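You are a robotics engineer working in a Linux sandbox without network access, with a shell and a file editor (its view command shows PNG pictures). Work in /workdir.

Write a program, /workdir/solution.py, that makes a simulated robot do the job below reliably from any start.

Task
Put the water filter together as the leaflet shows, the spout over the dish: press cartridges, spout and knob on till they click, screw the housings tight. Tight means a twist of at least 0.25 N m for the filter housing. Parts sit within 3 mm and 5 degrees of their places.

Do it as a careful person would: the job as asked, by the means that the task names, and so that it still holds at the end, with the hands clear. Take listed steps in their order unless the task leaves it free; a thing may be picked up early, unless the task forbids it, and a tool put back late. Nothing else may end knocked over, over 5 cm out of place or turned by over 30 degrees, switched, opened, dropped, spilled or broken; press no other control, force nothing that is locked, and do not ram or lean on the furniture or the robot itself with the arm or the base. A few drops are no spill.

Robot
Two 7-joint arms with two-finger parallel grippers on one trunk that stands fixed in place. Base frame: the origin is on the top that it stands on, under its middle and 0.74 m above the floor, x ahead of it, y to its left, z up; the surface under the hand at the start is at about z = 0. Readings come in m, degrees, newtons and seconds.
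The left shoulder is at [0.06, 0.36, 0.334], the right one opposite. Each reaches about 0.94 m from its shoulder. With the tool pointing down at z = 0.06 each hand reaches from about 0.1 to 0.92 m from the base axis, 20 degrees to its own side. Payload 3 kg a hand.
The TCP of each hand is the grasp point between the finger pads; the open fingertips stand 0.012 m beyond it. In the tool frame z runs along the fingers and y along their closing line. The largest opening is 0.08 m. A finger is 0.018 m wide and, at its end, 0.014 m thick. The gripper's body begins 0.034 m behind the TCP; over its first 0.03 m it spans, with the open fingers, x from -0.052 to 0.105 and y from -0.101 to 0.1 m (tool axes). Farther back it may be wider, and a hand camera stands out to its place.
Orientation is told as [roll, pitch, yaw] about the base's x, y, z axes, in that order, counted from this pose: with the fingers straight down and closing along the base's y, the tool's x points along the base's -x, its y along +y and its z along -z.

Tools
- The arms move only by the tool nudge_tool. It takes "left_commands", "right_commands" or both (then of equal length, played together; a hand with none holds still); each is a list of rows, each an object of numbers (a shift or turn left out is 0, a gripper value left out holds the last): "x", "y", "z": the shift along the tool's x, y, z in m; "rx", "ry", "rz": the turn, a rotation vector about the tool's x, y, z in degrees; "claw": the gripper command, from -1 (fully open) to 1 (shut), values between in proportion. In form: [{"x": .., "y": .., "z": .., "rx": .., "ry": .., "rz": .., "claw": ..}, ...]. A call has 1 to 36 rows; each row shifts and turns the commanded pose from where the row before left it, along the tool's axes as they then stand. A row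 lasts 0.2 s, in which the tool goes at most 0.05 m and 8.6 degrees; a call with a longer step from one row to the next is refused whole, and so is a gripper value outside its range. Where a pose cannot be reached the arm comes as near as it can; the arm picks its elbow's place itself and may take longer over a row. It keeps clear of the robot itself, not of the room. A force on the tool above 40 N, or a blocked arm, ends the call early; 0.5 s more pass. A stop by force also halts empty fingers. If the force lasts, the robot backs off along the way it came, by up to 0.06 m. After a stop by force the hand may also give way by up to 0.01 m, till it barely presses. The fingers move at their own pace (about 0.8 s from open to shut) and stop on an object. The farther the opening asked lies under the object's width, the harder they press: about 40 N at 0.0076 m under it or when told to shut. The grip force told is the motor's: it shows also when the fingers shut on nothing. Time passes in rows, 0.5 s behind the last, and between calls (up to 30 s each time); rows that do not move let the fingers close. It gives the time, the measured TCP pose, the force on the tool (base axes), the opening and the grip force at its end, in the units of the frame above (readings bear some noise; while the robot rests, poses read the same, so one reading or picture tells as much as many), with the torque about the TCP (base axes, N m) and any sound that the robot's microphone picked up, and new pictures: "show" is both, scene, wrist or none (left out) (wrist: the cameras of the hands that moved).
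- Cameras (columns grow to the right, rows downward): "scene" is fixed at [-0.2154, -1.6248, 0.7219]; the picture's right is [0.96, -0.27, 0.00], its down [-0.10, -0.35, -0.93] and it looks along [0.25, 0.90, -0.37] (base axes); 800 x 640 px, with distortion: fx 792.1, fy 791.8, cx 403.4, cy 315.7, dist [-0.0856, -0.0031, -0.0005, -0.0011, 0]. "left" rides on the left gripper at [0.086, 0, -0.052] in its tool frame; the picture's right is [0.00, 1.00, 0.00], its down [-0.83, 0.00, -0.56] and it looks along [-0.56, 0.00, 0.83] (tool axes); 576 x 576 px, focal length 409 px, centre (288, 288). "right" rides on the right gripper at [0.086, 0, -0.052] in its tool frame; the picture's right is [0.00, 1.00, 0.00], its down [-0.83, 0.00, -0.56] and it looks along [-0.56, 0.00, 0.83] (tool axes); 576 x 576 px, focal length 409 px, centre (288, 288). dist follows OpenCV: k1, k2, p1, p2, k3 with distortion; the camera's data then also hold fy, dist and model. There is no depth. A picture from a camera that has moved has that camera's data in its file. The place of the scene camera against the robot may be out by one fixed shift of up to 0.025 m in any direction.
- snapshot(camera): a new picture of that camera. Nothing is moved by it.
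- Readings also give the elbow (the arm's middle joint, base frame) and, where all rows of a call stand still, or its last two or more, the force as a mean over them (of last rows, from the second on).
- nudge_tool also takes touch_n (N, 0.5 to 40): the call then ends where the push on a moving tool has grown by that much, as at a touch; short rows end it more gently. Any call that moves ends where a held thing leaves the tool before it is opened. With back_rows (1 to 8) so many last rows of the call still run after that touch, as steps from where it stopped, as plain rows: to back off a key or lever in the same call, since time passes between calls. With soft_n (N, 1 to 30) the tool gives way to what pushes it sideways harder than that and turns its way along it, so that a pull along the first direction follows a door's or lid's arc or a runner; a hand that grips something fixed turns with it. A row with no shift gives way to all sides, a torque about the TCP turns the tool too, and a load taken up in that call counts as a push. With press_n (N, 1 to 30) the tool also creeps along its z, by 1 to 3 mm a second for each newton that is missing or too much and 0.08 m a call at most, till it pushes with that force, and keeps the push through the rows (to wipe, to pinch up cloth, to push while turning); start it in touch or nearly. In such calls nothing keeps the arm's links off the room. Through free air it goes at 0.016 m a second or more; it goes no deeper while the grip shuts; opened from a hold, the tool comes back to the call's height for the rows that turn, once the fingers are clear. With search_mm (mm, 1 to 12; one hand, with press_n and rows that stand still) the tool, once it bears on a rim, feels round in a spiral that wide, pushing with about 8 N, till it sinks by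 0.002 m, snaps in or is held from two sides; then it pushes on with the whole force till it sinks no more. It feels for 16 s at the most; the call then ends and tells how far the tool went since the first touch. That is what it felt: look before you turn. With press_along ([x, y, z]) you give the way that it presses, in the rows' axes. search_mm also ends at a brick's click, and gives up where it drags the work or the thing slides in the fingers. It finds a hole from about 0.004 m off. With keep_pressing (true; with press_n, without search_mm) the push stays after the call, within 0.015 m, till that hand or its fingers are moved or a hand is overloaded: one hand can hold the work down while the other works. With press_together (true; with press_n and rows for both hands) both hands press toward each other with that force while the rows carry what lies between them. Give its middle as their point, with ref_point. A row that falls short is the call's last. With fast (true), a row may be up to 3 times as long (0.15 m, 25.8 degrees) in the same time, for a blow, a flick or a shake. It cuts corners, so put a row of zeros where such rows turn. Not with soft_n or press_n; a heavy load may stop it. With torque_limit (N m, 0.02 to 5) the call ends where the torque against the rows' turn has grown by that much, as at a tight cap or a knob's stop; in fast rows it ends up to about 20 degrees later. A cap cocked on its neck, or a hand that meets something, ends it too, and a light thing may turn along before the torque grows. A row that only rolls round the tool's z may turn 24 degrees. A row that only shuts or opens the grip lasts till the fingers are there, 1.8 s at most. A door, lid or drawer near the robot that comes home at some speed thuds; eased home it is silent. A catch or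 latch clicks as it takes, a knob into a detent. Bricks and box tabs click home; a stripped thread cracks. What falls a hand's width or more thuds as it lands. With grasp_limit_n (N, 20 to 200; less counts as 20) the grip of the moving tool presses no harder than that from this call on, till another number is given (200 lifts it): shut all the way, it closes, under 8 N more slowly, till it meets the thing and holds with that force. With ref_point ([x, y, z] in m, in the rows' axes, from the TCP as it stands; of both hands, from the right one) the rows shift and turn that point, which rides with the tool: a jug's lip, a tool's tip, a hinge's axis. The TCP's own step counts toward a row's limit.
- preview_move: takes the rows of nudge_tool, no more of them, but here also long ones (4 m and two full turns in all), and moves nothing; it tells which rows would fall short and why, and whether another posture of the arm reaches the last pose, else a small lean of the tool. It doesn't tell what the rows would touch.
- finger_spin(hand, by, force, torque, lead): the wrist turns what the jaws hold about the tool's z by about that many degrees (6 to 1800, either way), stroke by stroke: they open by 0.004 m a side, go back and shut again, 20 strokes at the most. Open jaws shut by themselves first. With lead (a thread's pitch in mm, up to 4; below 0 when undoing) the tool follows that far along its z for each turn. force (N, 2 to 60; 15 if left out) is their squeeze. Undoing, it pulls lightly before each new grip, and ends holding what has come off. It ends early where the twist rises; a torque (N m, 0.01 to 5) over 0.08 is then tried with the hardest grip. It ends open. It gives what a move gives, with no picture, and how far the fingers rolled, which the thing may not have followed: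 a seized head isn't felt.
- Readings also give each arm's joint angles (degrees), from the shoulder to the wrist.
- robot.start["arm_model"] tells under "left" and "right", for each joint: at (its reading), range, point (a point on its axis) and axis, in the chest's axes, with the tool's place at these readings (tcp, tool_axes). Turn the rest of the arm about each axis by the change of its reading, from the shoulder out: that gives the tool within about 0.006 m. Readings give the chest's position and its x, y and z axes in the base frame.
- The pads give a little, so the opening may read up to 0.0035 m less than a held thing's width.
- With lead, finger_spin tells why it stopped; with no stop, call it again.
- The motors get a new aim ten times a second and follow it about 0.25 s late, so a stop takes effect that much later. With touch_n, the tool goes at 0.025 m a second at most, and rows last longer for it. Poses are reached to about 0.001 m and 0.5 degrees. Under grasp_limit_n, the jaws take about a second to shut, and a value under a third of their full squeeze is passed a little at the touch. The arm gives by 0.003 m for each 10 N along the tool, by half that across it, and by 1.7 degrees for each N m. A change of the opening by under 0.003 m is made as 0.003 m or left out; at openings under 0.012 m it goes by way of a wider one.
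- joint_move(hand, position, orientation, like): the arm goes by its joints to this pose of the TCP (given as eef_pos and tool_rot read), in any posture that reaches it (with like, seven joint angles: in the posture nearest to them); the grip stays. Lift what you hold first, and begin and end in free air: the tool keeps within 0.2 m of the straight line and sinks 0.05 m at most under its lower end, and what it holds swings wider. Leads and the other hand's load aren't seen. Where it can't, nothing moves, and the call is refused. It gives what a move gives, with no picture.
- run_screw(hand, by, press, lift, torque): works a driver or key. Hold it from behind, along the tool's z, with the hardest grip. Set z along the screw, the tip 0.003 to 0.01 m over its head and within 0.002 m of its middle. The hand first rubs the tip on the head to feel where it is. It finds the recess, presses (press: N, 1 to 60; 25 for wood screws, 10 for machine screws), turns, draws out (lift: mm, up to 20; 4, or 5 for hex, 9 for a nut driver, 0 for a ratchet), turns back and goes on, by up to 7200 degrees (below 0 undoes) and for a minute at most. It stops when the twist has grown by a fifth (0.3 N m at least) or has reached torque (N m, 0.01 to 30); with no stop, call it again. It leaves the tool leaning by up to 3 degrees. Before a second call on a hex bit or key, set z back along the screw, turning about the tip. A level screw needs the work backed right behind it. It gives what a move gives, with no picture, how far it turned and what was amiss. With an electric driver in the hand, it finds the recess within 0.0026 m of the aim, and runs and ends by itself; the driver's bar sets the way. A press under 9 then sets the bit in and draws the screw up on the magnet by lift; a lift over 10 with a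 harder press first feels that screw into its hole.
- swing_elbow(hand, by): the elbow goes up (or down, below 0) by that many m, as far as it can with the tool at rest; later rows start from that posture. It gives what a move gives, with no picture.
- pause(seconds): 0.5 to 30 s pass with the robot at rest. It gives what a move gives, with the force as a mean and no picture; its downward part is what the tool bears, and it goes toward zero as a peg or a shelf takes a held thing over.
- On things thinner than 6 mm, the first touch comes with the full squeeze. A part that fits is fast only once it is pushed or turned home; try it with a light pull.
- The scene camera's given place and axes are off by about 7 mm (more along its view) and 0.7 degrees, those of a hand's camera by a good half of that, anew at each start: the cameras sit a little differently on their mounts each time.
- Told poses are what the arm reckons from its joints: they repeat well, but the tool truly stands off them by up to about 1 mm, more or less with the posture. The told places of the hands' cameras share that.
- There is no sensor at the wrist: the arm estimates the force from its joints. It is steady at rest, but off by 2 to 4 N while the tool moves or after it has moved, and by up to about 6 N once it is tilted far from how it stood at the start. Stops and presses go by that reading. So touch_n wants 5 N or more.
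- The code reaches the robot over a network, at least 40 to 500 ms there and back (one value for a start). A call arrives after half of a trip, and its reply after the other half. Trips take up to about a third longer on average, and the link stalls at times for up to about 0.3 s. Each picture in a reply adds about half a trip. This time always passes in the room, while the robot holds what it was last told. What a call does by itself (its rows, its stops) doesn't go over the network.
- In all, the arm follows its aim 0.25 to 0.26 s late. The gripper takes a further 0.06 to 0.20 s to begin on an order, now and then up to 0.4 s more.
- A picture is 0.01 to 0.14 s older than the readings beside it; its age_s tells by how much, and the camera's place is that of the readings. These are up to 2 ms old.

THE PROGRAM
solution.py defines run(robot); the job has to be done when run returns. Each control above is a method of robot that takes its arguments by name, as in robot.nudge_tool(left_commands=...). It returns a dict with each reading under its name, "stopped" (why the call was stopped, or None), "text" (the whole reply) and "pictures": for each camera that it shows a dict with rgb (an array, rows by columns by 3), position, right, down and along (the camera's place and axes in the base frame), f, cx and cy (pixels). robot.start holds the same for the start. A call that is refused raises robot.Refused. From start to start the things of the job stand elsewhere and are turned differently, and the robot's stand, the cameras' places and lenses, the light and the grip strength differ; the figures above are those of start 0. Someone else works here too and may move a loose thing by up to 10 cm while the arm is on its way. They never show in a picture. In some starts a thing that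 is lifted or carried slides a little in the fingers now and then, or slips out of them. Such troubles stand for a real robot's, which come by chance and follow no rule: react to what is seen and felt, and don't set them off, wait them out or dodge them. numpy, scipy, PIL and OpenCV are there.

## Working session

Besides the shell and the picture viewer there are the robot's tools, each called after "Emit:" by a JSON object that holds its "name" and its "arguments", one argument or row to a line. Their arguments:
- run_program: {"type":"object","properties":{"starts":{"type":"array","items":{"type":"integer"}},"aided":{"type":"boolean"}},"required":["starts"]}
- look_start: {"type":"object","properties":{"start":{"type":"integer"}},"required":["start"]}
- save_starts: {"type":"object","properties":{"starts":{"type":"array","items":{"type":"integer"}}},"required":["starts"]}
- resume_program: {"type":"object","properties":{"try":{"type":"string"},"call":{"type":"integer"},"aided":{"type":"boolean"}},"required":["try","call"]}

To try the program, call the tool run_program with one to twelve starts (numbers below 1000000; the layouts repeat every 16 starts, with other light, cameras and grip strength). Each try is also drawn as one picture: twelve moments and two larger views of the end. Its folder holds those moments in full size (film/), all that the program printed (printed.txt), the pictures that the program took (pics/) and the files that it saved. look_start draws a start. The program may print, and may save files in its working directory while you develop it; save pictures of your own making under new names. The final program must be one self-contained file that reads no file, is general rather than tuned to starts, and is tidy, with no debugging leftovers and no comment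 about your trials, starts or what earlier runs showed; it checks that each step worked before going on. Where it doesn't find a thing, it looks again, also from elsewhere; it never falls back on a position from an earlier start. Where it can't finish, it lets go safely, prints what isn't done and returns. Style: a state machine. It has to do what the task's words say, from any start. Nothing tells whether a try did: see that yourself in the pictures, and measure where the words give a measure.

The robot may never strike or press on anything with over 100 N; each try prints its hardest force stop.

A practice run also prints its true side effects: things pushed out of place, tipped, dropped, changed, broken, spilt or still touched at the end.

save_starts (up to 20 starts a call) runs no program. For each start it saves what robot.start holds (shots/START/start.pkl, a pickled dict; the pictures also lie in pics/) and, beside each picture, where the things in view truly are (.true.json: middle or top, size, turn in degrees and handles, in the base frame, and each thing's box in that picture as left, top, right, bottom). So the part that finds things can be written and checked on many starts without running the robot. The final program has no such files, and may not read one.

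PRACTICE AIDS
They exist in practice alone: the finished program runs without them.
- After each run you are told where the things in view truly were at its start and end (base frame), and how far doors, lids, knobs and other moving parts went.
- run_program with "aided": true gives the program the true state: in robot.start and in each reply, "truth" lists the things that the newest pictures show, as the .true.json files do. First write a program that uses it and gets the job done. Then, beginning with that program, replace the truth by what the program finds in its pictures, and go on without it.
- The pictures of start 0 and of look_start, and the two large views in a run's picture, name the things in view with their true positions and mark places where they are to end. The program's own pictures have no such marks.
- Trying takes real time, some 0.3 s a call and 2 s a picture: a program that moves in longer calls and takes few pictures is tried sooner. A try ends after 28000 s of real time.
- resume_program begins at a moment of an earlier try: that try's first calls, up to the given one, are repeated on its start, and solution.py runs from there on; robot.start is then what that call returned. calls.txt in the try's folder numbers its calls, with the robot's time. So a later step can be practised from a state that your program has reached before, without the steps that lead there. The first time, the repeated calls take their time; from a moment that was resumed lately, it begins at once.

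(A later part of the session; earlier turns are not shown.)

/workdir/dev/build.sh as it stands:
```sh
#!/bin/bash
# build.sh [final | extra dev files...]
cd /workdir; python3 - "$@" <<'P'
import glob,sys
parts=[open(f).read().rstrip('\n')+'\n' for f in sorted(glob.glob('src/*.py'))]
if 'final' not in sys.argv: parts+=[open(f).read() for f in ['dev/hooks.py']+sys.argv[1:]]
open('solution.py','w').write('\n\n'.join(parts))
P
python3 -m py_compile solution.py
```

```bash
cd /workdir && dev/build.sh && cat dev/hooks.py && cat dev/lg.sh
```

```text
# ---- development hooks ----
import pickle, time, traceback, builtins
_log=open('log.txt','w'); _J={'n':0,'clock':0,'calls':0,'truth':None,'state':''}
def LOG(*a): _log.write(' '.join(str(x) for x in a)+'\n'); _log.flush()
def mm(v): return '('+' '.join('%.1f'%x for x in np.ravel(v)*1000)+')'
np.set_printoptions(suppress=True)
MOST_SETBACKS=20
def print(*a): LOG('!!',*a)
_read=Arm.read
def read(self,reply):
    _J['clock']=reply.get('clock',0); t=reply.get('text','')
    if reply.get('stopped') and 'as much as was asked' not in reply['stopped']: LOG('   stopped:',reply['stopped'][:160])
    if 'heard' in t: LOG('   '+t[t.index('heard'):].split('\n')[0][:80])
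    _J['last']=reply
    return _read(self,reply)
Arm.read=read
def look(self):
    r=self.robot.snapshot(camera=self.hand); p=r['pictures'][self.hand]; v=View(p,self.camera,self.pose,self.width); v.n=_J['n']=_J['n']+1
    job=_J['job']; T=r.get('truth'); _J['truth']=T['things'] if isinstance(T,dict) else T
    pickle.dump(dict(pic={**p,'rgb':cv2.imencode('.png',np.asarray(p['rgb'],np.uint8))[1]},hand=self.hand,tool=self.pose,width=self.width,error=self.camera.error,state=_J['state'],
        things=[t.pose for t in job.world.things],seats=[None if t.seat is None else job.world.seats.index(t.seat) for t in job.world.things],hold=job.hold,place=job.place,
        part=job.plan and job.world.things.index(job.plan.part),truth=_J['truth'],arms=[(a.pose,a.posture) for a in job.arms]),open('view%03d.pkl'%v.n,'wb'))
    return v
Arm.look=look
_fit=fit
def fit(shape,pose,views,solids,freedom,frame=None,search=0.006):
    out,sup=_fit(shape,pose,views,solids,freedom,frame,search)
    if _J['state']=='align':
        F=np.eye(4) if frame is None else frame; c=lambda P: carry(P,shape.middle[None])[0]; tr=''
        if _J['truth'] and shape is not BASE:
            t=min(_J['truth'],key=lambda t: length(np.array(t['centre'])-c(out))); tr='truth-fit '+mm(np.array(t['centre'])-c(out))
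        if shape is not BASE or sup<0.6 or length(c(out)-c(pose))>0.0008: LOG('   v%s fit %s d%s rot%s sup %.2f'%(views[0].n if views else '-',shape.name[:5],mm((c(out)-c(pose))@F[:3,:3]),np.degrees(Rotation.from_matrix(F[:3,:3].T@out[:3,:3]@pose[:3,:3].T@F[:3,:3]).as_rotvec()).round().astype(int),sup),tr)
    return out,sup
def _wrap(cls,name,after):
    f=getattr(cls,name)
    def g(self,*a,**k):
        r=f(self,*a,**k); after(self,r,*a,**k); return r
    setattr(cls,name,g)
_wrap(Arm,'feel',lambda s,r,pose,*a,**k: LOG('   feel off',mm(origin(s.pose)-origin(pose))) if _J['state']!='approach' and not (_J['state'] in('fit','set_down') and pose[2,3]-_J['job'].goal[2,3]>0.015) or r>0.002 else None)
_wrap(Arm,'press',lambda s,r,f,**k: LOG('   press',f,k or '','h %.1f'%(1000*_J['job'].height()),_J['last']['text'].partition('since the first')[2].split('\n')[0] if k else ''))
_wrap(Arm,"grip",lambda s,r,w,*a: LOG('   width %.4f'%s.width) if w==0 else None)
_wrap(Arm,'hop',lambda s,r,q: LOG('   hop err' if np.abs(s.posture-q).max()<0.1 else '!! hop off',np.degrees(np.abs(s.posture-q)).max().round()))
_hop=Arm.hop
def _h(s,q):
    try: _hop(s,q)
    except s.robot.Refused: LOG('   hop refused',s.hand,np.degrees(s.posture).round(),np.degrees(q).round(),origin(s.pose).round(2),origin(s.chain.tool(q)).round(2)); raise
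Arm.hop=_h
_wrap(World,'orient',lambda s,r,p,v: LOG('   orient %s %.2f'%(p.shape.name[:5],r)) if p.shape not in(RING,SPOUT) and r<1 and (len(v)==1 or abs(r)<1) else None)
_wrap(Arm,'twist',lambda s,r,*a: LOG('   screwed',a,r,'h %.1f'%(1000*_J['job'].height()),[l for l in _J['last']['text'].split('\n') if 'roll' in l or 'twist' in l][:1]))
def _settled(s,r,thing,pose,views,state='check'):
    if _J['state']!=state: return
    c=lambda P: carry(P,thing.shape.middle[None])[0]; tr=''
    if _J['truth']: tr='truth-fit '+mm(min((np.array(t['centre'])-c(r[0]) for t in _J['truth']),key=length))
    LOG('   v%d %s d%s turn %.0f sup %.2f'%(views[0].n,state[:5],mm(c(r[0])-c(pose)),np.degrees(np.arccos(np.clip(r[0][:3,2]@pose[:3,2],-1,1))),r[1]),tr)
def _seatfit(s,r,thing,pose,views,freedom=None,**k):
    if freedom is ON_A_SEAT and (_J['state'] in('check','review') or r[1]>0.35 and thing.shape is not SPOUT or r[1]>0.45):
        LOG('   v%d seatfit %s %s d%s turn %.1f s %.2f'%(views[0].n if views else 0,_J['state'],thing.shape.name[:5],mm(origin(r[0])-origin(pose)),np.degrees(length(turn_between(pose,r[0]))),r[1]))
_wrap(World,'fit',_seatfit)
_wrap(World,'settle',_settled); _wrap(World,'refit',lambda *a: _settled(*a,'approach'))
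def _plan(s,p):
    if p is None: return LOG('NO PLAN')
    d='%s %s at %s'%(p.arm.hand,p.part.shape.name,p.part.middle.round(3))
    if isinstance(p,Tamp): LOG('PLAN %.0fs tamp'%_J['clock'],d)
    elif isinstance(p,Push): LOG('PLAN %.0fs push'%_J['clock'],d,p.offset.round(3),p.tool[:3,2].round(2))
    else: LOG('PLAN %.0fs'%_J['clock'],d,'grip z%.0f tilt %.0f'%(p.grip.tool[2,3]*1000,math.degrees(math.acos(np.clip(-p.grip.tool[2,2],-1,1)))),'-> seat' if p.target.seat else '-> up' if upright(p.target.places[0]) else '-> lie')
_wrap(Planner,'next_plan',_plan)
def _surveyed(s,r):
    LOG('SURVEYED',[x.shape.name[:5] for x in s.world.seats[3:6]],'missing',[t.shape.name for t in s.world.things if t.pose is None],'base',None if s.world.base.pose is None else mm(origin(s.world.base.pose)),[mm(origin(a.camera.error)) for a in s.arms])
_wrap(Job,'survey',_surveyed)
def _sb(s,r,trouble,state):
    if not isinstance(trouble,(str,Halt,s.robot.Refused)): LOG(traceback.format_exc()); builtins.print('ERROR',repr(trouble))
    if s.arm and _J['state']!='check': LOG('   (v%d in %s)'%(s.arm.look().n,_J['state']))
_wrap(Job,'setback',_sb)
def in_reach(self,poses,*onward):
    marks=np.unique(np.linspace(0,len(poses)-1,24).round().astype(int)); P=np.array([*poses[marks],*onward])
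    t=self.robot.preview_move(**{f"{self.hand}_commands":self.rows(P)})['text']
    if 'every row is in reach' in t: return True
    _J['pv']=_J.get('pv',0)+1; pickle.dump((self.hand,self.posture,P,t),open('preview%d.pkl'%_J['pv'],'wb'))
    LOG('   preview',_J['pv'],'of',len(P),t[:230].replace('\n',' ')); return False
Arm.in_reach=in_reach
for _s in State:
    if _s is not State.END:
        def _mk(name,f):
            def g(self):
                _J['state']=name
                if name in('recover','look_again','leave','survey'): LOG(name.upper())
                return f(self)
            return g
        setattr(Job,_s.name.lower(),_mk(_s.name.lower(),getattr(Job,_s.name.lower())))
def run(robot):
    _J['job']=job=Job(robot); t=time.time(); pickle.dump({k:v for k,v in robot.start.items() if k!='pictures'},open('start.pkl','wb'))
    try: job.run()
    except Exception: LOG(traceback.format_exc()); builtins.print('CRASH',traceback.format_exc()[-300:])
    builtins.print('setbacks',job.setbacks,'open',len(job.world.open_seats()))
    LOG('END clock %.0f real %.0f'%(_J['clock'],time.time()-t))
#!/bin/bash
# lg.sh run : compact log; only the plans that had something odd
python3 - "$@" <<'P'
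import sys,glob,re
full='-a' in sys.argv
for a in sys.argv[1:]:
  if a=='-a': continue
  for d in (glob.glob(f'/workdir/runs/{a}') or sorted(glob.glob(f'/workdir/runs/{a}*'))):
    t=open(d+'/log.txt').read(); blocks=re.split(r'\n(?=PLAN|NO PLAN|END)',t); print('==',d.split('/')[-1],len(blocks)-2,'plans',blocks[-1].strip()[:40])
    for b in blocks:
        odd='!!' in b or 'REVIEW' in b or 'Traceback' in b or 'limit' in b or 'blocked' in b or 'push' in b[:20] or 'search' in b or 'heard: th' in b or 'missing [\'' in b
        odd=odd or any(float(x)<0.4 for x in re.findall(r'(?<!base) sup ([\d.]+)',b)) or any(max(map(abs,map(float,x.split()[:2])))>2.6 for x in re.findall(r'truth-fit \(([^)]*)\)',b))
        if odd or full: print('\n'.join(l[:190] for l in b.strip().split('\n') if full or not re.match(r'\s+(width|hop err|press \d+  h|heard: snap|stopped: the twist|stopped: .*it sank)|RECOVER',l)))
P
```

Emit:
{"name": "run_program", "arguments": {
  "starts": [14,41,36,38],
  "aided": true
}}

```text
start 14: the program ran to its end; ended at 1513 s after 556 calls; force stops 0; side effects: none; picture: runs/031_start14/film.png
truly, at the start (base frame, m): seal ring middle [0.187, 0.276, 0.004], turned 7.0 degrees; seal ring middle [0.21, -0.338, 0.004], turned -98.0 degrees; seal ring middle [0.315, 0.009, 0.004], turned -175.0 degrees; drip dish middle [0.421, -0.495, 0.01], turned -106.0 degrees; sediment cartridge middle [0.382, 0.325, 0.017], turned 67.0 degrees; filter housing middle [0.185, -0.068, 0.028], turned 7.0 degrees; carbon cartridge middle [0.173, 0.039, 0.017], turned -134.0 degrees; filter housing middle [0.303, 0.196, 0.028], turned -27.0 degrees; mineral cartridge middle [0.324, 0.101, 0.017], turned 64.0 degrees; filter housing middle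 [0.52, 0.139, 0.028], turned 160.0 degrees; spout middle [0.179, -0.192, 0.009], turned 69.0 degrees; tap knob middle [0.274, -0.072, 0.013], turned 140.0 degrees; leaflet middle [0.586, -0.154, 0.133], turned -97.0 degrees; spout rest middle [0.4, -0.35, 0.014], turned -90.0 degrees
truly, at the end (base frame, m): seal ring middle [0.417, 0.07, 0.034], turned 7.0 degrees; seal ring middle [0.418, -0.1, 0.034], turned -95.0 degrees; seal ring middle [0.417, -0.015, 0.034], turned -172.0 degrees; drip dish middle [0.388, -0.172, 0.032], turned -136.0 degrees; filter housing middle [0.418, -0.1, 0.087], turned -132.0 degrees; filter housing middle [0.418, -0.015, 0.087], turned -167.0 degrees; filter housing middle [0.418, 0.07, 0.087], turned 88.0 degrees; spout middle [0.421, -0.172, 0.105], turned -90.0 degrees; tap knob middle [0.43, -0.228, 0.043], turned 18.0 degrees
setbacks 0 open 0

start 41: the program ran to its end; ended at 1339 s after 562 calls; force stops 0; side effects: none; picture: runs/031_start41/film.png
truly, at the start (base frame, m): seal ring middle [0.5, 0.154, 0.004], turned 32.0 degrees; seal ring middle [0.498, -0.078, 0.004], turned 168.0 degrees; drip dish middle [0.302, -0.369, 0.01], turned -4.0 degrees; sediment cartridge middle [0.282, 0.008, 0.017], turned -120.0 degrees; filter housing middle [0.36, 0.161, 0.028], turned -171.0 degrees; filter housing middle [0.498, 0.305, 0.028], turned 169.0 degrees; filter housing middle [0.189, 0.255, 0.028], turned -108.0 degrees; spout middle [0.512, -0.007, 0.014], turned 77.0 degrees; tap knob middle [0.44, -0.448, 0.013], turned 105.0 degrees; leaflet middle [0.669, -0.06, 0.133], turned -90.0 degrees
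truly, at the end (base frame, m): seal ring middle [0.418, 0.07, 0.034], turned 31.0 degrees; seal ring middle [0.418, -0.016, 0.034], turned 156.0 degrees; seal ring middle [0.418, -0.099, 0.034], turned 162.0 degrees; drip dish middle [0.389, -0.171, 0.032], turned -64.0 degrees; filter housing middle [0.418, -0.015, 0.087], turned 179.0 degrees; filter housing middle [0.418, 0.07, 0.087], turned -124.0 degrees; filter housing middle [0.418, -0.1, 0.087], turned 124.0 degrees; spout middle [0.421, -0.172, 0.105], turned -90.0 degrees; tap knob middle [0.43, -0.228, 0.043], turned 60.0 degrees
setbacks 2 open 0

start 36: the program ran to its end; ended at 1557 s after 644 calls; force stops 1, the hardest at 40 N; side effects: none; picture: runs/031_start36/film.png
truly, at the start (base frame, m): seal ring middle [0.455, 0.068, 0.004], turned 106.0 degrees; seal ring middle [0.185, 0.001, 0.004], turned -14.0 degrees; seal ring middle [0.076, -0.098, 0.004], turned -83.0 degrees; drip dish middle [0.197, -0.262, 0.01], turned -144.0 degrees; sediment cartridge middle [0.055, 0.145, 0.017], turned 159.0 degrees; filter housing middle [0.509, 0.282, 0.028], turned -11.0 degrees; carbon cartridge middle [0.368, 0.273, 0.017], turned 86.0 degrees; filter housing middle [0.242, 0.378, 0.028], turned -42.0 degrees; mineral cartridge middle [0.215, 0.109, 0.017], turned -16.0 degrees; filter housing middle [0.254, 0.257, 0.028], turned 151.0 degrees; spout middle [0.071, -0.201, 0.009], turned -19.0 degrees; tap knob middle [0.259, -0.062, 0.013], turned 118.0 degrees; leaflet middle [0.621, -0.026, 0.133], turned -88.0 degrees
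truly, at the end (base frame, m): seal ring middle [0.368, 0.035, 0.034], turned 107.0 degrees; seal ring middle [0.368, -0.05, 0.034], turned -18.0 degrees; seal ring middle [0.368, 0.121, 0.034], turned -85.0 degrees; drip dish middle [0.339, -0.123, 0.032], turned 96.0 degrees; filter housing middle [0.368, 0.12, 0.087], turned -38.0 degrees; filter housing middle [0.368, -0.05, 0.087], turned 159.0 degrees; filter housing middle [0.368, 0.035, 0.087], turned -121.0 degrees; spout middle [0.371, -0.122, 0.105], turned -89.0 degrees; tap knob middle [0.38, -0.178, 0.043], turned -76.0 degrees
setbacks 5 open 0

start 38: the program ran to its end; ended at 1739 s after 712 calls; force stops 0; side effects: none; picture: runs/031_start38/film.png
truly, at the start (base frame, m): seal ring middle [0.323, -0.049, 0.004], turned 76.0 degrees; seal ring middle [0.514, 0.056, 0.004], turned -74.0 degrees; seal ring middle [0.313, -0.148, 0.004], turned -108.0 degrees; drip dish middle [0.208, -0.142, 0.01], turned 104.0 degrees; sediment cartridge middle [0.282, 0.064, 0.017], turned 86.0 degrees; filter housing middle [0.155, 0.123, 0.027], turned 84.0 degrees; filter housing middle [0.145, 0.221, 0.028], turned 31.0 degrees; mineral cartridge middle [0.365, 0.203, 0.017], turned 17.0 degrees; filter housing middle [0.514, 0.202, 0.028], turned -5.0 degrees; spout middle [0.52, -0.15, 0.009], turned 99.0 degrees; tap knob middle [0.333, -0.26, 0.013], turned 35.0 degrees; leaflet middle [0.669, -0.06, 0.133], turned -90.0 degrees; spout rest middle [0.4, -0.35, 0.014], turned -90.0 degrees
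truly, at the end (base frame, m): seal ring middle [0.418, -0.015, 0.034], turned 78.0 degrees; seal ring middle [0.418, 0.07, 0.034], turned -76.0 degrees; seal ring middle [0.417, -0.1, 0.034], turned -109.0 degrees; drip dish middle [0.388, -0.171, 0.032], turned 164.0 degrees; filter housing middle [0.418, -0.015, 0.087], turned -114.0 degrees; filter housing middle [0.418, -0.1, 0.087], turned 129.0 degrees; filter housing middle [0.418, 0.07, 0.087], turned 103.0 degrees; spout middle [0.421, -0.172, 0.105], turned -89.0 degrees; tap knob middle [0.43, -0.228, 0.043], turned 138.0 degrees
setbacks 8 open 0
```

```bash
cd /workdir; for r in 031_start41 031_start36 031_start38; do bash dev/lg.sh $r | cut -c1-200 | grep -v seatfit; done
```

```text
== 031_start41 24 plans END clock 1338 real 1330
PLAN 202s right spout at [ 0.513 -0.007  0.014] grip z145 tilt 93 -> lie
   v27 appro d(-0.7 -0.3 -0.0) turn 0 sup 0.76 truth-fit (0.0 0.7 -0.1)
   v28 fit spout d(2.7 -1.5 3.2) rot[0 3 0] sup 0.30 truth-fit (4.9 5.5 -17.8)
   feel off (0.3 -0.7 9.8)
   v29 check d(2.6 0.5 0.0) turn 2 sup 0.80 truth-fit (-0.7 1.3 0.7)
PLAN 258s left white cartridge at [0.282 0.009 0.017] grip z69 tilt 48 -> up
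   v33 appro d(-0.0 -1.7 -0.0) turn 0 sup 1.00 truth-fit (0.1 1.0 -0.1)
   stopped: stopped in row 7 (left hand): the held thing left the tool; the commanded pose is now the measured one
!! Setback: stopped in row 7 (left hand): the held thing left the tool; the commanded pose is now the measured one
   (v34 in grasp)
LOOK_AGAIN
PLAN 472s right housing at [0.19  0.256 0.028] grip z16 tilt 105 -> lie
   v50 appro d(-0.5 -0.8 0.0) turn 0 sup 0.89 truth-fit (-0.2 0.2 -0.2)
   stopped: stopped in row 1 (right hand): the held thing left the tool; the commanded pose is now the measured one
!! Setback: stopped in row 1 (right hand): the held thing left the tool; the commanded pose is now the measured one
   (v51 in carry)
LOOK_AGAIN
PLAN 1223s right spout at [ 0.569 -0.418  0.075] grip z125 tilt 0 -> seat
!! hop off 6.0
   v91 appro d(-0.4 -0.8 0.0) turn 0 sup 0.68 truth-fit (-0.2 0.3 -0.2)
   v92 fit spout d(0.7 0.4 -2.1) rot[0 0 0] sup 0.69 truth-fit (0.4 -0.2 -2.0)
   feel off (-0.2 -0.1 6.2)
PLAN 1271s right knob at [ 0.44  -0.448  0.013] grip z19 tilt 10 -> seat
   v94 appro d(-0.1 -0.3 0.0) turn 0 sup 0.85 truth-fit (-0.2 0.1 -0.0)
   v95 fit knob d(0.1 -0.2 0.2) rot[ 0 -1  0] sup 0.77 truth-fit (-0.1 -0.6 -0.6)
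   feel off (0.2 -0.4 13.9)
   press 10 {'search_mm': 4} h 0.5  touch: [-0.0006, 0.0009, -0.0115]
LEAVE
== 031_start36 25 plans END clock 1557 real 1503
PLAN 337s left housing at [0.51  0.281 0.028] grip z82 tilt 90 -> lie
   v36 appro d(0.2 0.4 0.0) turn 0 sup 0.87 truth-fit (-0.7 0.2 -0.2)
   stopped: stopped in row 6 (left hand): the held thing left the tool; the commanded pose is now the measured one
!! Setback: stopped in row 6 (left hand): the held thing left the tool; the commanded pose is now the measured one
   (v37 in carry)
LOOK_AGAIN
!! hop off 6.0
!! hop off 8.0
PLAN 540s left white cartridge at [0.19  0.058 0.017] grip z42 tilt 60 -> up
   v50 appro d(0.3 -0.4 0.0) turn 1 sup 0.63 truth-fit (-0.4 0.3 -0.1)
   stopped: stopped in row 6 (left hand): the held thing left the tool; the commanded pose is now the measured one
!! Setback: stopped in row 6 (left hand): the held thing left the tool; the commanded pose is now the measured one
   (v51 in carry)
LOOK_AGAIN
PLAN 995s right housing at [0.243 0.378 0.028] grip z16 tilt 105 -> lie
!! hop off 6.0
   v73 appro d(-0.1 -0.2 -0.0) turn 0 sup 0.91 truth-fit (-0.7 0.2 -0.2)
   v74 fit housi d(0.2 0.1 1.0) rot[0 0 0] sup 0.95 truth-fit (-0.8 0.6 -0.3)
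   feel off (0.8 1.0 3.9)
!! Setback: the place isn't free
   (v75 in set_down)
LOOK_AGAIN
PLAN 1228s left dish at [ 0.197 -0.263  0.01 ] grip z24 tilt 20 -> seat
   v85 appro d(0.0 0.7 0.0) turn 0 sup 0.90 truth-fit (0.1 0.6 -0.0)
   v86 fit dish d(-0.5 0.4 0.1) rot[0 2 0] sup 0.81 truth-fit (0.2 -1.0 0.7)
   feel off (-0.2 -0.6 9.0)
   press 10 {'search_mm': 4} h -0.2  touch: [-0.0003, 0.0009, -0.0071]
   v87 check d(0.2 0.0 -0.0) turn 0 sup 0.87 truth-fit (-0.8 -0.5 0.0)
PLAN 1268s push left spout at [ 0.071 -0.203  0.008] [0.061 0.    0.   ] [-0.35 -0.35 -0.87]
   v88 appro d(-1.2 -0.2 0.0) turn 1 sup 0.83 truth-fit (0.8 2.0 0.7)
   feel off (0.3 0.5 0.8)
LOOK_AGAIN
PLAN 1327s left spout at [ 0.118 -0.207  0.008] grip z144 tilt 97 -> lie
   v92 appro d(-1.2 -1.8 0.0) turn 3 sup 0.81 truth-fit (1.8 3.0 0.7)
   v93 fit spout d(0.5 1.1 -1.2) rot[0 5 0] sup 0.22 truth-fit (10.1 11.5 -7.1)
   feel off (0.2 1.3 14.4)
!! Setback: the place isn't free
   (v94 in set_down)
   v95 fit spout d(3.3 -0.1 2.2) rot[-1  9  1] sup 0.36 truth-fit (10.1 9.1 -1.6)
!! Setback: the spout has slid in the fingers
   (v96 in align)
   v97 fit spout d(0.9 -0.7 1.0) rot[0 3 0] sup 0.40 truth-fit (12.3 4.7 -3.0)
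   feel off (0.1 0.2 5.5)
   v98 check d(4.9 1.5 0.0) turn 4 sup 0.58 truth-fit (7.5 4.2 0.7)
PLAN 1386s left spout at [0.415 0.373 0.008] grip z105 tilt 70 -> up
   v99 appro d(3.8 -0.1 -0.0) turn 2 sup 0.35 truth-fit (3.7 4.4 0.7)
   v100 fit spout d(0.4 -0.4 -0.9) rot[-1  4  0] sup 0.90 truth-fit (0.2 0.0 -6.2)
   feel off (0.5 0.9 12.7)
   v101 check d(-3.2 -1.5 0.0) turn 0 sup 0.84 truth-fit (-0.6 -1.1 -0.2)
PLAN 1467s left knob at [ 0.259 -0.062  0.013] grip z19 tilt 10 -> seat
   v105 appro d(0.9 0.0 0.0) turn 0 sup 0.82 truth-fit (-0.8 0.1 -0.0)
   v106 fit knob d(-0.2 0.2 0.5) rot[ 0 -1  0] sup 0.78 truth-fit (0.7 -1.6 0.2)
   feel off (-0.1 0.3 14.4)
   press 10 {'search_mm': 4} h 1.7  touch: [-0.0004, 0.0007, -0.0105]
   stopped: stopped in row 11 (left hand): the force on the tool passed its limit at 40 N (the readings are from after the stop); the commanded pose is now the measured one
   feel off (-0.2 0.2 23.0)
LEAVE
== 031_start38 38 plans END clock 1738 real 1627
PLAN 152s left seal ring at [ 0.322 -0.049  0.004] grip z16 tilt 0 -> seat
   v21 appro d(-0.4 0.3 -0.0) turn 0 sup 0.93 truth-fit (1.6 -0.5 -0.0)
   v22 fit seal  d(-1.4 -1.7 0.3) rot[0 1 0] sup 0.97 truth-fit (1.5 -2.0 0.8)
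   feel off (0.1 -0.0 0.2)
   v23 check d(0.3 -0.6 13.5) turn 10 sup 0.96 truth-fit (0.1 0.2 -0.5)
!! Setback: the seal ring isn't on its seat
PLAN 188s tamp left seal ring at [ 0.418 -0.015  0.047]
   feel off (0.3 0.4 17.4)
   v24 check d(-0.5 -0.6 12.8) turn 11 sup 0.99 truth-fit (0.9 0.2 -0.8)
!! Setback: the seal ring isn't on its seat
PLAN 200s tamp left seal ring at [ 0.417 -0.015  0.047]
   feel off (-0.3 0.2 11.8)
   v25 check d(-0.1 0.1 11.5) turn 9 sup 0.97 truth-fit (0.5 -0.5 -0.5)
!! Setback: the seal ring isn't on its seat
PLAN 330s left black cartridge at [0.307 0.316 0.017] grip z69 tilt 60 -> up
   v36 appro d(-0.4 0.5 -0.0) turn 0 sup 0.82 truth-fit (0.5 -0.8 -0.1)
   v37 fit black d(-1.4 -1.3 -0.1) rot[0 0 0] sup 0.45 truth-fit (-5.1 -2.1 2.3)
   feel off (1.2 0.3 5.3)
   v38 check d(-1.6 -5.9 -0.0) turn 0 sup 0.69 truth-fit (-2.4 0.5 0.5)
PLAN 576s right green cartridge at [0.365 0.202 0.017] grip z55 tilt 60 -> lie
   v51 appro d(-1.0 0.8 -0.0) turn 0 sup 1.00 truth-fit (1.3 0.2 -0.1)
   v52 fit green d(-0.5 -0.2 0.6) rot[ 0 -3  0] sup 1.00 truth-fit (0.6 -0.0 -0.4)
   feel off (0.9 3.5 8.5)
!! Setback: the place isn't free
   (v53 in set_down)
LOOK_AGAIN
PLAN 635s right green cartridge at [0.199 0.055 0.017] grip z42 tilt 60 -> up
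   v57 appro d(-0.6 0.1 0.0) turn 0 sup 0.88 truth-fit (1.4 -0.3 -0.1)
   stopped: stopped in row 5 (right hand): the held thing left the tool; the commanded pose is now the measured one
!! Setback: stopped in row 5 (right hand): the held thing left the tool; the commanded pose is now the measured one
   (v58 in carry)
LOOK_AGAIN
PLAN 700s left green cartridge at [0.205 0.065 0.017] grip z30 tilt 60 -> up
   v62 appro d(0.3 1.5 0.0) turn 0 sup 0.87 truth-fit (-0.1 -1.2 -0.1)
   v63 fit green d(0.0 0.0 0.0) rot[0 0 0] sup 0.00 truth-fit (0.2 -8.4 -35.1)
   feel off (0.0 -0.4 15.6)
!! Setback: the place isn't free
   (v64 in set_down)
   v65 fit green d(0.0 -0.0 0.0) rot[0 0 0] sup 0.00 truth-fit (3.7 -7.2 -35.3)
   feel off (0.0 -0.1 15.7)
   v66 check d(2.9 -7.8 -0.0) turn 0 sup 0.72 truth-fit (0.1 1.4 0.5)
PLAN 842s right housing at [0.529 0.27  0.049] grip z92 tilt 0 -> seat
   v73 appro d(0.3 -0.8 -0.0) turn 0 sup 0.86 truth-fit (0.5 -0.3 0.0)
   stopped: stopped in row 4 (right hand): the held thing left the tool; the commanded pose is now the measured one
!! Setback: stopped in row 4 (right hand): the held thing left the tool; the commanded pose is now the measured one
   (v74 in grasp)
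LOOK_AGAIN
PLAN 989s left housing at [0.145 0.221 0.028] grip z82 tilt 48 -> up
   v81 appro d(0.1 -1.6 -0.0) turn 0 sup 0.81 truth-fit (0.3 1.5 -0.2)
   stopped: stopped in row 33 (left hand): the held thing left the tool; the commanded pose is now the measured one
   heard: thud
!! Setback: stopped in row 33 (left hand): the held thing left the tool; the commanded pose is now the measured one
   (v82 in carry)
LOOK_AGAIN
PLAN 1057s right housing at [0.39  0.39  0.028] grip z82 tilt 60 -> up
   v86 appro d(0.9 5.4 -0.0) turn 180 sup 0.91 truth-fit (0.9 -3.4 -1.2)
   orient housi -5.45
PLAN 1071s right housing at [0.391 0.395 0.028] grip z82 tilt 60 -> up
   v87 appro d(0.1 0.2 -0.0) turn 180 sup 0.93 truth-fit (0.9 -3.6 -1.2)
   orient housi -6.40
PLAN 1086s right housing at [0.391 0.396 0.028] grip z82 tilt 60 -> up
   v88 appro d(-0.0 0.1 -0.0) turn 180 sup 0.91 truth-fit (0.9 -3.7 -1.2)
   orient housi -5.25
PLAN 1095s right housing at [0.391 0.396 0.028] grip z82 tilt 60 -> up
   v89 appro d(-0.4 -0.1 -0.0) turn 180 sup 0.92 truth-fit (1.3 -3.7 -1.2)
   orient housi -5.63
PLAN 1101s right housing at [0.391 0.396 0.028] grip z82 tilt 60 -> up
   v90 appro d(0.3 -0.1 -0.0) turn 180 sup 0.93 truth-fit (1.0 -3.6 -1.2)
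   orient housi -5.96
PLAN 1107s right housing at [0.391 0.396 0.028] grip z82 tilt 60 -> up
   v91 appro d(-0.0 0.0 -0.0) turn 180 sup 0.93 truth-fit (1.0 -3.6 -1.2)
   orient housi -5.50
PLAN 1113s right housing at [0.391 0.396 0.028] grip z82 tilt 60 -> up
   v92 appro d(0.1 0.1 -0.0) turn 180 sup 0.93 truth-fit (0.9 -3.7 -1.2)
   orient housi -5.16
PLAN 1119s right housing at [0.391 0.396 0.028] grip z82 tilt 60 -> up
   v93 appro d(-0.1 -0.2 -0.0) turn 180 sup 0.91 truth-fit (1.0 -3.5 -1.2)
   orient housi -5.51
PLAN 1125s right housing at [0.391 0.395 0.028] grip z82 tilt 60 -> up
   v94 appro d(0.1 -0.1 -0.0) turn 180 sup 0.91 truth-fit (0.9 -3.4 -1.2)
   orient housi -5.17
PLAN 1275s right housing at [0.124 0.118 0.028] grip z82 tilt 105 -> lie
   v101 appro d(-1.1 0.7 -0.0) turn 0 sup 0.88 truth-fit (0.3 -0.7 -0.2)
   v102 fit housi d(0.0 -0.1 -0.1) rot[0 0 0] sup 0.20 truth-fit (0.1 -1.3 0.3)
   feel off (0.6 0.3 5.4)
   v103 check d(0.9 1.3 -0.0) turn 0 sup 0.92 truth-fit (0.1 -0.7 -1.2)
PLAN 1627s left knob at [ 0.332 -0.26   0.013] grip z19 tilt 10 -> seat
   v119 appro d(0.3 -0.9 0.0) turn 0 sup 0.79 truth-fit (0.2 0.9 -0.0)
   v120 fit knob d(-0.4 -0.8 0.5) rot[0 0 0] sup 0.73 truth-fit (0.2 -1.4 -0.7)
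   feel off (-0.1 -0.7 13.9)
   press 10 {'search_mm': 4} h 1.5  touch: [-0.0005, 0.0016, -0.0105]
LEAVE
```

View /workdir/runs/031_start38/film.png

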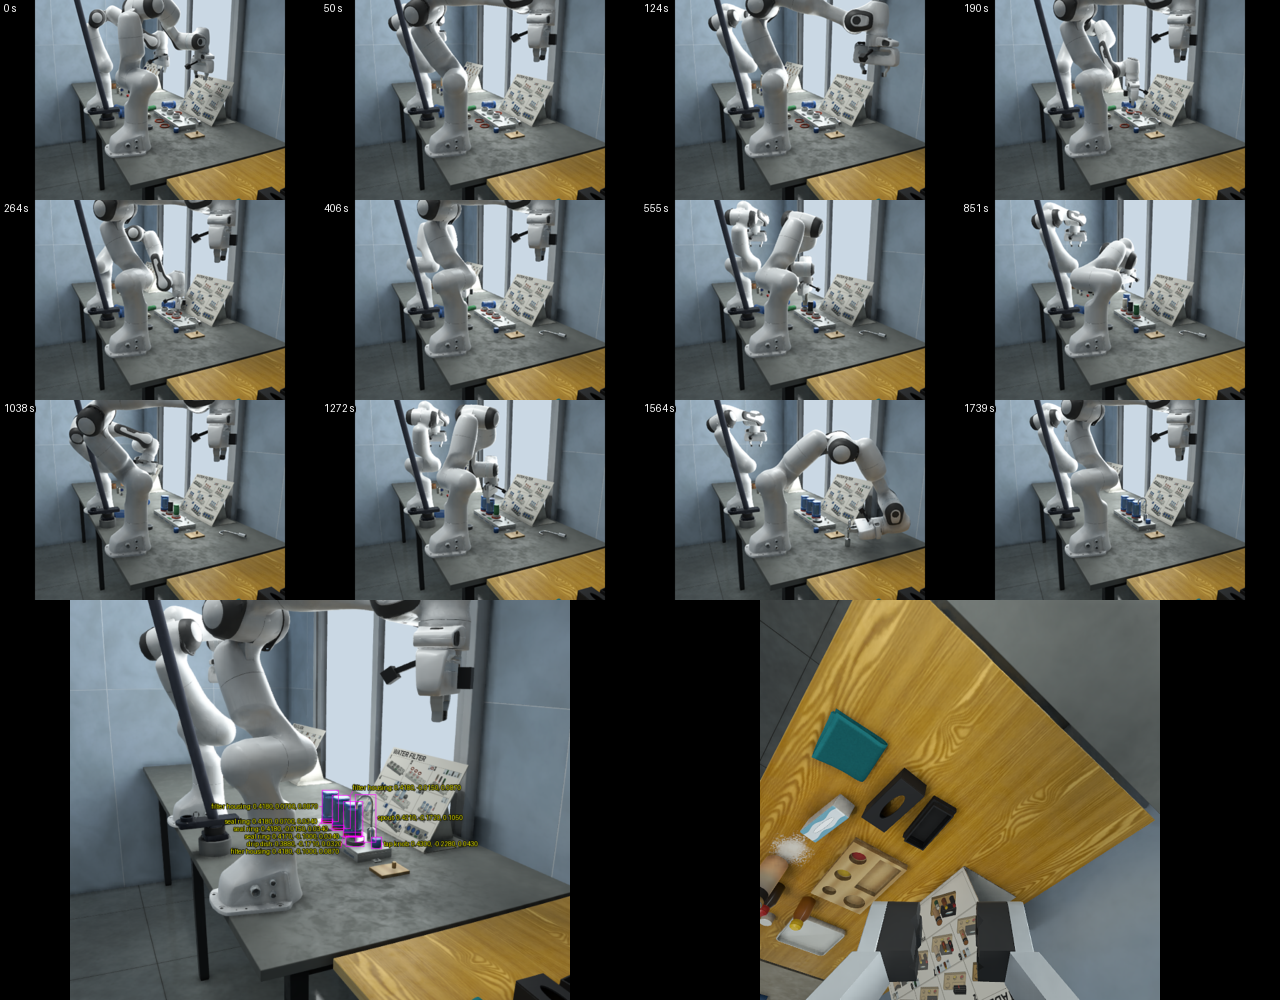

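```bash
cd /workdir && cat src/55_world.py
```

```text
# ---------------------------------------------------------------------------
# What is known of the table.
# ---------------------------------------------------------------------------
ON_ITS_SUPPORT = (0.01, 0.01, 1e-5, 1e-4, 1e-4, 0.3)
ANY_WAY = (0.01, 0.01, 0.008, 0.2, 0.2, 0.3)
IN_HAND = (0.004, 0.002, 0.004, 0.02, 0.1, 0.02)
ON_A_SEAT = (0.003, 0.003, 0.006, 0.03, 0.03, 0.1)


@dataclass(eq=False)
class Seat:
    """A part's place on the base.

    The part is lowered from hover above the height where it is let go, and has
    passed every rim that it could stick on once it is less than entered above it.
    """
    step: int
    shape: Shape
    place: tuple
    hover: float
    entered: float
    let_go: float = 0.0


def seats(cartridges):
    """The seats in the leaflet's order, given the cartridge for each neck."""
    return ([Seat(1, RING, (*neck, DECK), 0.03, 0.002, 0.0195) for neck in NECKS]
            + [Seat(2, shape, (*neck, DECK), 0.04, 0.0145) for shape, neck in zip(cartridges, NECKS)]
            + [Seat(3, HOUSING, (*neck, 0.038), 0.095, 0.0115) for neck in NECKS]
            + [Seat(4, DISH, (*RECESS, 0.022), 0.045, 0.004), Seat(5, SPOUT, (*SPOUT_POST, DECK), 0.04, 0.012),
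               Seat(6, KNOB, (*KNOB_POST, DECK), 0.035, 0.008)])


def respun(pose):
    """A round part's pose, turned about its axis so that its -x points up as far as it can."""
    return pose if abs(pose[2, 2]) > 0.95 else pose @ spin(2, math.atan2(-pose[2, 1], -pose[2, 0]))


def laid_flat(shape, pose):
    """The nearest pose in which a part rests on the bare table."""
    lies = [lie for lie, _ in shape.lies]
    if shape is not SPOUT:
        pose, lies = respun(pose), lies + [shape.flipped]
    lie = max(lies, key=lambda lie: lie[2, :3] @ pose[2, :3])
    change = pose @ invert(lie)
    flat = spin(2, math.atan2(change[1, 0] - change[0, 1], change[0, 0] + change[1, 1])) @ lie
    return moved(flat, (carry(pose, shape.middle[None]) - carry(flat, shape.middle[None]))[0] * [1, 1, 0])


class Thing:
    """Its pose is None while it isn't known where it is; seat is set once it is fitted."""

    def __init__(self, shape):
        self.shape, self.seat, self.set_aside = shape, None, 0
        self.put(None)

    def put(self, pose):
        self.pose = pose
        self.solids = [] if pose is None else [solid.placed(pose) for solid in self.shape.solids]

    @property
    def middle(self):
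        return carry(self.pose, self.shape.middle[None])[0]


def colours_at(view, points):
    return np.stack([sample(view.balanced[..., i], view.project(points)) for i in range(3)], -1)


def surface(view, shape, pose, solids, heights):
    """The colours on the flank of a round part at these heights, or None where they aren't in view."""
    eye = carry(invert(pose), origin(view.pose)[None])[0]
    z, angle = grid(heights, math.atan2(eye[1], eye[0]) + np.radians(np.arange(-45, 46, 1.5)))
    points = carry(pose, np.stack([shape.radius * np.cos(angle), shape.radius * np.sin(angle), z], -1))
    if np.hypot(*eye[:2]) < 0.55 * length(eye - shape.middle) or not view.shows(points, solids).all():
        return None
    return np.log(colours_at(view, points) + 10).reshape(len(heights), -1, 3).mean(0)


def band_evidence(view, shape, pose, solids):
    """Above zero where the wide band, which marks the open end, is at the foot."""
    zone = np.arange(0.011, 0.015 if shape is HOUSING else 0.0175, 0.001)
    strips = [surface(view, shape, pose, solids, heights)
              for heights in (zone, zone + 0.012, shape.height - zone, shape.height - zone - 0.012)]
    if any(strip is None for strip in strips):
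        return 0.0
    if shape is HOUSING:
        foot, head = ((a - b).mean(0) @ shape.mix for a, b in (strips[:2], strips[2:]))
        return float(np.clip((foot - head) / 0.1, -1, 1))
    ribs = [strip.mean(1) - cv2.GaussianBlur(strip.mean(1), (1, 0), 0, sigmaY=4).ravel() for strip in strips]
    foot, head = (((a - b) ** 2).mean() for a, b in (ribs[:2], ribs[2:]))
    return float((foot - head) / (foot + head + 2e-5))


def face_evidence(view, shape, pose, solids):
    """Above zero where the end face in view looks as it should: slots in a dish's head, a mouth or a hole in the others' foot."""
    eye = carry(invert(pose), origin(view.pose)[None])[0]
    head = eye[2] > 0
    x, y, z = grid(np.linspace(-0.8, 0.8, 17), np.linspace(-0.8, 0.8, 17), [shape.height * head])
    x, y, z = (column[np.hypot(x, y) < 0.81] for column in (x, y, z))
    points, out = carry(pose, np.stack([x * shape.radius, y * shape.radius, z], -1)), np.hypot(x, y)
    if unit(eye - z[0] * UP)[2] * (1 if head else -1) < 0.5 or not view.shows(points, solids).all():
        return 0.0
    colours = np.log(colours_at(view, points) + 10)
    if shape is HOUSING:
        smooth = np.stack([x ** 0, x, y, x * x, x * y, y * y], -1)
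        marked = (np.median(np.abs(colours - smooth @ np.linalg.lstsq(smooth, colours, rcond=None)[0]).mean(1)) - 0.025) / 0.015
    elif shape is DISH:
        marked = colours[out < 0.66].mean(1).std() / 0.06 - 1
    else:
        marked = (colours[(out > 0.5) & (out < 0.7)].mean() - colours[out < 0.21].mean()) / 0.1 - 1
    return float(np.clip(marked, -1, 1)) * (1 if head == (shape is DISH) else -1)


def match_grille(view, pose, pixel=0.0005):
    """How well the slots of a dish near this pose show in the picture, and their shift and turn in its frame."""
    if unit(carry(invert(pose), origin(view.pose)[None])[0] - DISH.height * UP)[2] < 0.35:
        return 0.0, None, None
    steps = pixel * np.arange(-76, 77)
    y, x, z = grid(steps, steps, [DISH.height])
    face = np.log(sample(view.channel(GREY), view.project(carry(pose, np.stack([x, y, z], -1)))) + 10).reshape(len(steps), -1)
    face = cv2.GaussianBlur(face, (0, 0), 5) - face
    found = []
    for heading in range(0, 180, 4):
        pattern = np.zeros((83, 83), np.float32)
        cv2.fillPoly(pattern, [np.round(16 * (carry(turn(2, heading), slot)[:, :2] / pixel + 41)).astype(np.int32)
                               for slot in GRILLE.slots], 1, shift=4)
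        pattern = cv2.GaussianBlur(pattern, (0, 0), 1) - cv2.GaussianBlur(pattern, (0, 0), 5)
        _, score, _, (column, row) = cv2.minMaxLoc(cv2.matchTemplate(face, pattern, cv2.TM_CCOEFF_NORMED))
        found.append((score, shift(steps[column + 41], steps[row + 41]), turn(2, heading)))
    return max(found, key=lambda entry: entry[0])


def locate(shape, pose, views, solids, freedom, frame=None, search=0.006):
    """Like fit, but a dish is also fitted by its slots where they show."""
    found = [fit(shape, pose, views, solids, freedom, frame, search)]
    for view in views[:3] if shape is DISH else ():
        score, offset, heading = match_grille(view, pose)
        if score > 0.5:
            slotted, support = fit(GRILLE, pose @ offset @ heading, views, solids, freedom, frame, 0.0015)
            found.append((slotted @ invert(heading), support))
            break
    return max(found, key=lambda entry: entry[1] - 0.15 * (entry is found[0]))


class World:
    def __init__(self):
        self.base, self.leaflet, self.rest = Thing(BASE), Thing(LEAFLET), Thing(REST)
        self.parts = [Thing(shape) for shape in [RING] * 3 + [HOUSING] * 3 + [KNOB] + CARTRIDGES + [DISH, SPOUT]]
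        self.things = [self.base, self.leaflet, self.rest] + self.parts
        self.seats = seats(CARTRIDGES)

    def solids(self, *without):
        return TRUNK + [solid for thing in self.things if thing not in without for solid in thing.solids]

    def bounds(self):
        """The table, the wall behind it, and the work places to either side, whose things aren't looked at."""
        if self.base.pose is None:
            return [TABLE]
        x, y, _ = self.base.middle
        return [TABLE, box((x + 0.37, 2), (-2, 2), (0, 2)), box((-0.1, 1), (y + 0.68, 2), (0, 0.3)), box((-0.1, 1), (-2, y - 0.68), (0, 0.3))]

    def loose(self):
        return [part for part in self.parts if part.seat is None and part.pose is not None]

    def open_seats(self):
        return [seat for seat in self.seats if all(part.seat is not seat for part in self.parts)]

    def seats_for(self, part):
        """The open seats that take the part, the nearest first."""
        return sorted((seat for seat in self.open_seats() if seat.shape is part.shape),
                      key=lambda seat: length(origin(self.seat_pose(seat)) - part.middle))

    def seat_pose(self, seat):
        return self.base.pose @ shift(*seat.place)

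    def stuck_on(self, part):
        """The open seat that the part rests on without being fitted, or None. A ring must have slipped over its neck."""
        if part.shape is RING and carry(part.pose, circle(0, 0, 0, RING.radius))[:, 2].max() > NECK_TOP - 0.0015:
            return None
        seat = self.seats_for(part)[0]
        return seat if part.pose[2, 2] > 0.8 and length((origin(self.seat_pose(seat)) - origin(part.pose))[:2]) < 0.006 else None

    def due(self):
        """The loose parts of the first step that isn't finished."""
        step = self.open_seats()[0].step
        return [part for part in self.loose() if self.seats_for(part)[0].step == step]

    def ghosts(self, part):
        """The solids of all parts that may be fitted before this one, at their seats."""
        last = self.seats_for(part)[0].step if part else self.seats[-1].step
        return [solid.placed(self.seat_pose(seat)) for seat in self.open_seats()
                if seat.step <= last and not (part and self.seats_for(part) == [seat]) for solid in seat.shape.solids]

    def fit(self, thing, pose, views, freedom=ON_ITS_SUPPORT, search=0.006):
        """Fits the thing to the nearest views that show it. Returns the pose and the share borne out."""
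        others = self.solids(thing)
        corners = carry(pose, np.vstack([solid.corners for solid in thing.shape.solids]))
        worth = [view.shows(corners, []).mean() / length(origin(view.pose) - corners.mean(0)) for view in views]
        best = [views[i] for i in np.argsort(worth)[::-1][:6] if worth[i] > 0]
        return locate(thing.shape, pose, best, others, freedom, search=search)

    def overlap(self, part, pose):
        """How deep the part would stand in other things."""
        return -clearance(self.solids(part) + [TABLE], carry_balls(pose, part.shape.balls)).min()

    def refit(self, thing, pose, views):
        """Fits the thing on its support, or on the bare table; where that is poorly borne out, also from places round about."""
        found = [self.fit(thing, pose, views)]
        if thing in self.parts:
            flat = laid_flat(thing.shape, pose)
            if abs(flat[2, 3] - pose[2, 3]) + abs(flat[2, 2] - pose[2, 2]) > 0.001 and self.overlap(thing, flat) < 0.004:
                found.append(self.fit(thing, flat, views))
        starts = list(moved(pose, circle(0, 0, 0, 0.006, 6))) if found[0][1] < 0.6 else []
        if found[0][1] < 0.85 and abs(pose[2, 2]) < 0.3 and thing.shape in CARTRIDGES + [HOUSING]:
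            starts += [pose @ shift(z=along) for along in (-0.018, -0.009, 0.009, 0.018)]
            starts += [pose @ shift(z=along) @ HOUSING.flipped for along in (-0.008, 0, 0.008) if thing.shape is HOUSING]
        found += [self.fit(thing, start, views, search=0.004) for start in starts]
        return max(found, key=lambda entry: entry[1] + 0.05 * (entry is found[0]))

    def settle(self, thing, pose, views):
        """Fits the thing flat on its support; where it can't lie so, or hardly looks so, also raised and leaning."""
        flat, support = self.refit(thing, pose, views)
        room = thing not in self.parts or self.overlap(thing, flat) < 0.004
        if room and (support > (0.8 if thing.shape is RING else 0.5) or thing not in self.parts):
            return flat, support
        starts = [moved(flat, rise * UP) for rise in (0, 0.006)]
        if thing.shape is RING:
            starts += [moved(turn(2, heading) @ RING.leaning(25), origin(pose)) for heading in range(0, 360, 45)]
            starts.append(moved(pose, (NECK_TOP - DECK) * UP))
        free, better = max((self.fit(thing, start, views, ANY_WAY) for start in starts), key=lambda found: found[1])
        sunk = max(0, -clearance([TABLE], carry_balls(free, thing.shape.balls)).min())
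        return (moved(free, sunk * UP), better) if better > support + (0.15 if room else 0) else (flat, support)

    def sits(self, part, views):
        """Whether the pictures show a fitted part on its seat."""
        pose, support = self.fit(part, part.pose, views, ON_A_SEAT)
        return support > 0.3 and not differ(pose, part.pose, 0.003, 4.5)

    def orient(self, part, views):
        """Turns the model of a round part end for end where the pictures show it so. Returns the evidence."""
        if part.shape in (RING, SPOUT):
            return 1.0
        tests = [band_evidence] * (part.shape.height > 0.05) + [face_evidence]
        others = self.solids(part)
        votes = [(test(view, part.shape, part.pose, others), length(origin(view.pose) - part.middle))
                 for view in views for test in tests]
        evidence = sum(vote * (0.4 / distance) ** 2 for vote, distance in votes)
        if evidence < -0.2:
            part.put(part.pose @ part.shape.flipped)
        return evidence

    def find_base(self, views):
        """Finds the base, and with it how the cameras sit."""
        guesses = Search(views, TRUNK, (0.15, -0.45), (0.7, 0.45), 0.005).guesses(BASE, shift(), BASE.lies[0][1], 1)
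        pose, support = calibrate(views, guesses[0][1], TRUNK)
        self.base.put(pose if support > 0.3 else None)

    def read_labels(self, views):
        """Gives each neck the cartridge that has its label's colour."""
        colours = []
        for x, y in LABELS:
            points = carry(self.base.pose, np.stack(grid(x + np.array([-0.004, 0.004]), y + np.linspace(-0.018, 0.018, 5), [DECK]), -1))
            colours.append(np.median(np.vstack(
                [colours_at(view, points[view.shows(points, self.solids(self.base))]) for view in views]), 0))
        order = max(itertools.permutations(CARTRIDGES), key=lambda shapes: sum(
            colour @ shape.mix for colour, shape in zip(colours, shapes)))
        self.seats = seats(order)

    def search(self, views):
        """Looks for the things whose place isn't known: on their seats, on the table and on the base."""
        for thing in self.things[1:]:
            if thing.pose is None and thing in self.parts and thing.shape is not RING:
                self.look_on_seats(thing, views)
            for height in (0, DECK) if thing in self.parts else (0,):
                if thing.pose is None:
                    self.look_for(thing, views, height)
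                    if thing.pose is not None and thing in self.parts:
                        self.orient(thing, views)

    def look_on_seats(self, part, views):
        """Finds a part that has fallen onto a seat. A dish that lies flat in its recess is fitted by that."""
        seats = [seat for seat in self.open_seats() if seat.shape is part.shape]
        starts = [self.seat_pose(seat) @ shift(z=0.6 * seat.entered) @ turn(2, heading)
                  for seat in seats for heading in (range(0, 360, 15) if part.shape is SPOUT else [0])]
        pose, support = max((self.fit(part, start, views, ON_A_SEAT) for start in starts), key=lambda found: found[1])
        if support > (0.7 if part.shape is DISH else 0.55):
            part.put(pose)
            if part.shape is DISH and self.orient(part, views) > 0 and not differ(pose, self.seat_pose(seats[0]), 0.003, 4):
                part.seat = seats[0]

    def look_for(self, thing, views, height):
        low, high = ((-0.08, -0.2), (0.08, 0.2)) if height else ((-0.45, -0.5), (0.36, 0.62))
        hiding = self.solids(self.base) if height else self.solids()
        if thing.shape is SPOUT:
            hiding = [solid for solid in hiding if solid.high[2] > 0.012]
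        search = Search(views, hiding, origin(self.base.pose)[:2] + low, origin(self.base.pose)[:2] + high)
        guesses = [guess for lie, headings in thing.shape.lies
                   for guess in search.guesses(thing.shape, shift(z=height) @ lie, headings, 3)
                   if thing not in self.parts or self.overlap(thing, guess[1]) < 0.014]
        guesses.sort(key=lambda guess: -guess[0])
        found = []
        for score, pose in guesses[:4]:
            if score > max(0.3, guesses[0][0] - 0.2):
                pose, support = self.settle(thing, pose, views)
                found.append((score + support / 2, support, pose))
        if found:
            _, support, pose = max(found, key=lambda entry: entry[0])
            if support > 0.35:
                thing.put(pose)
```

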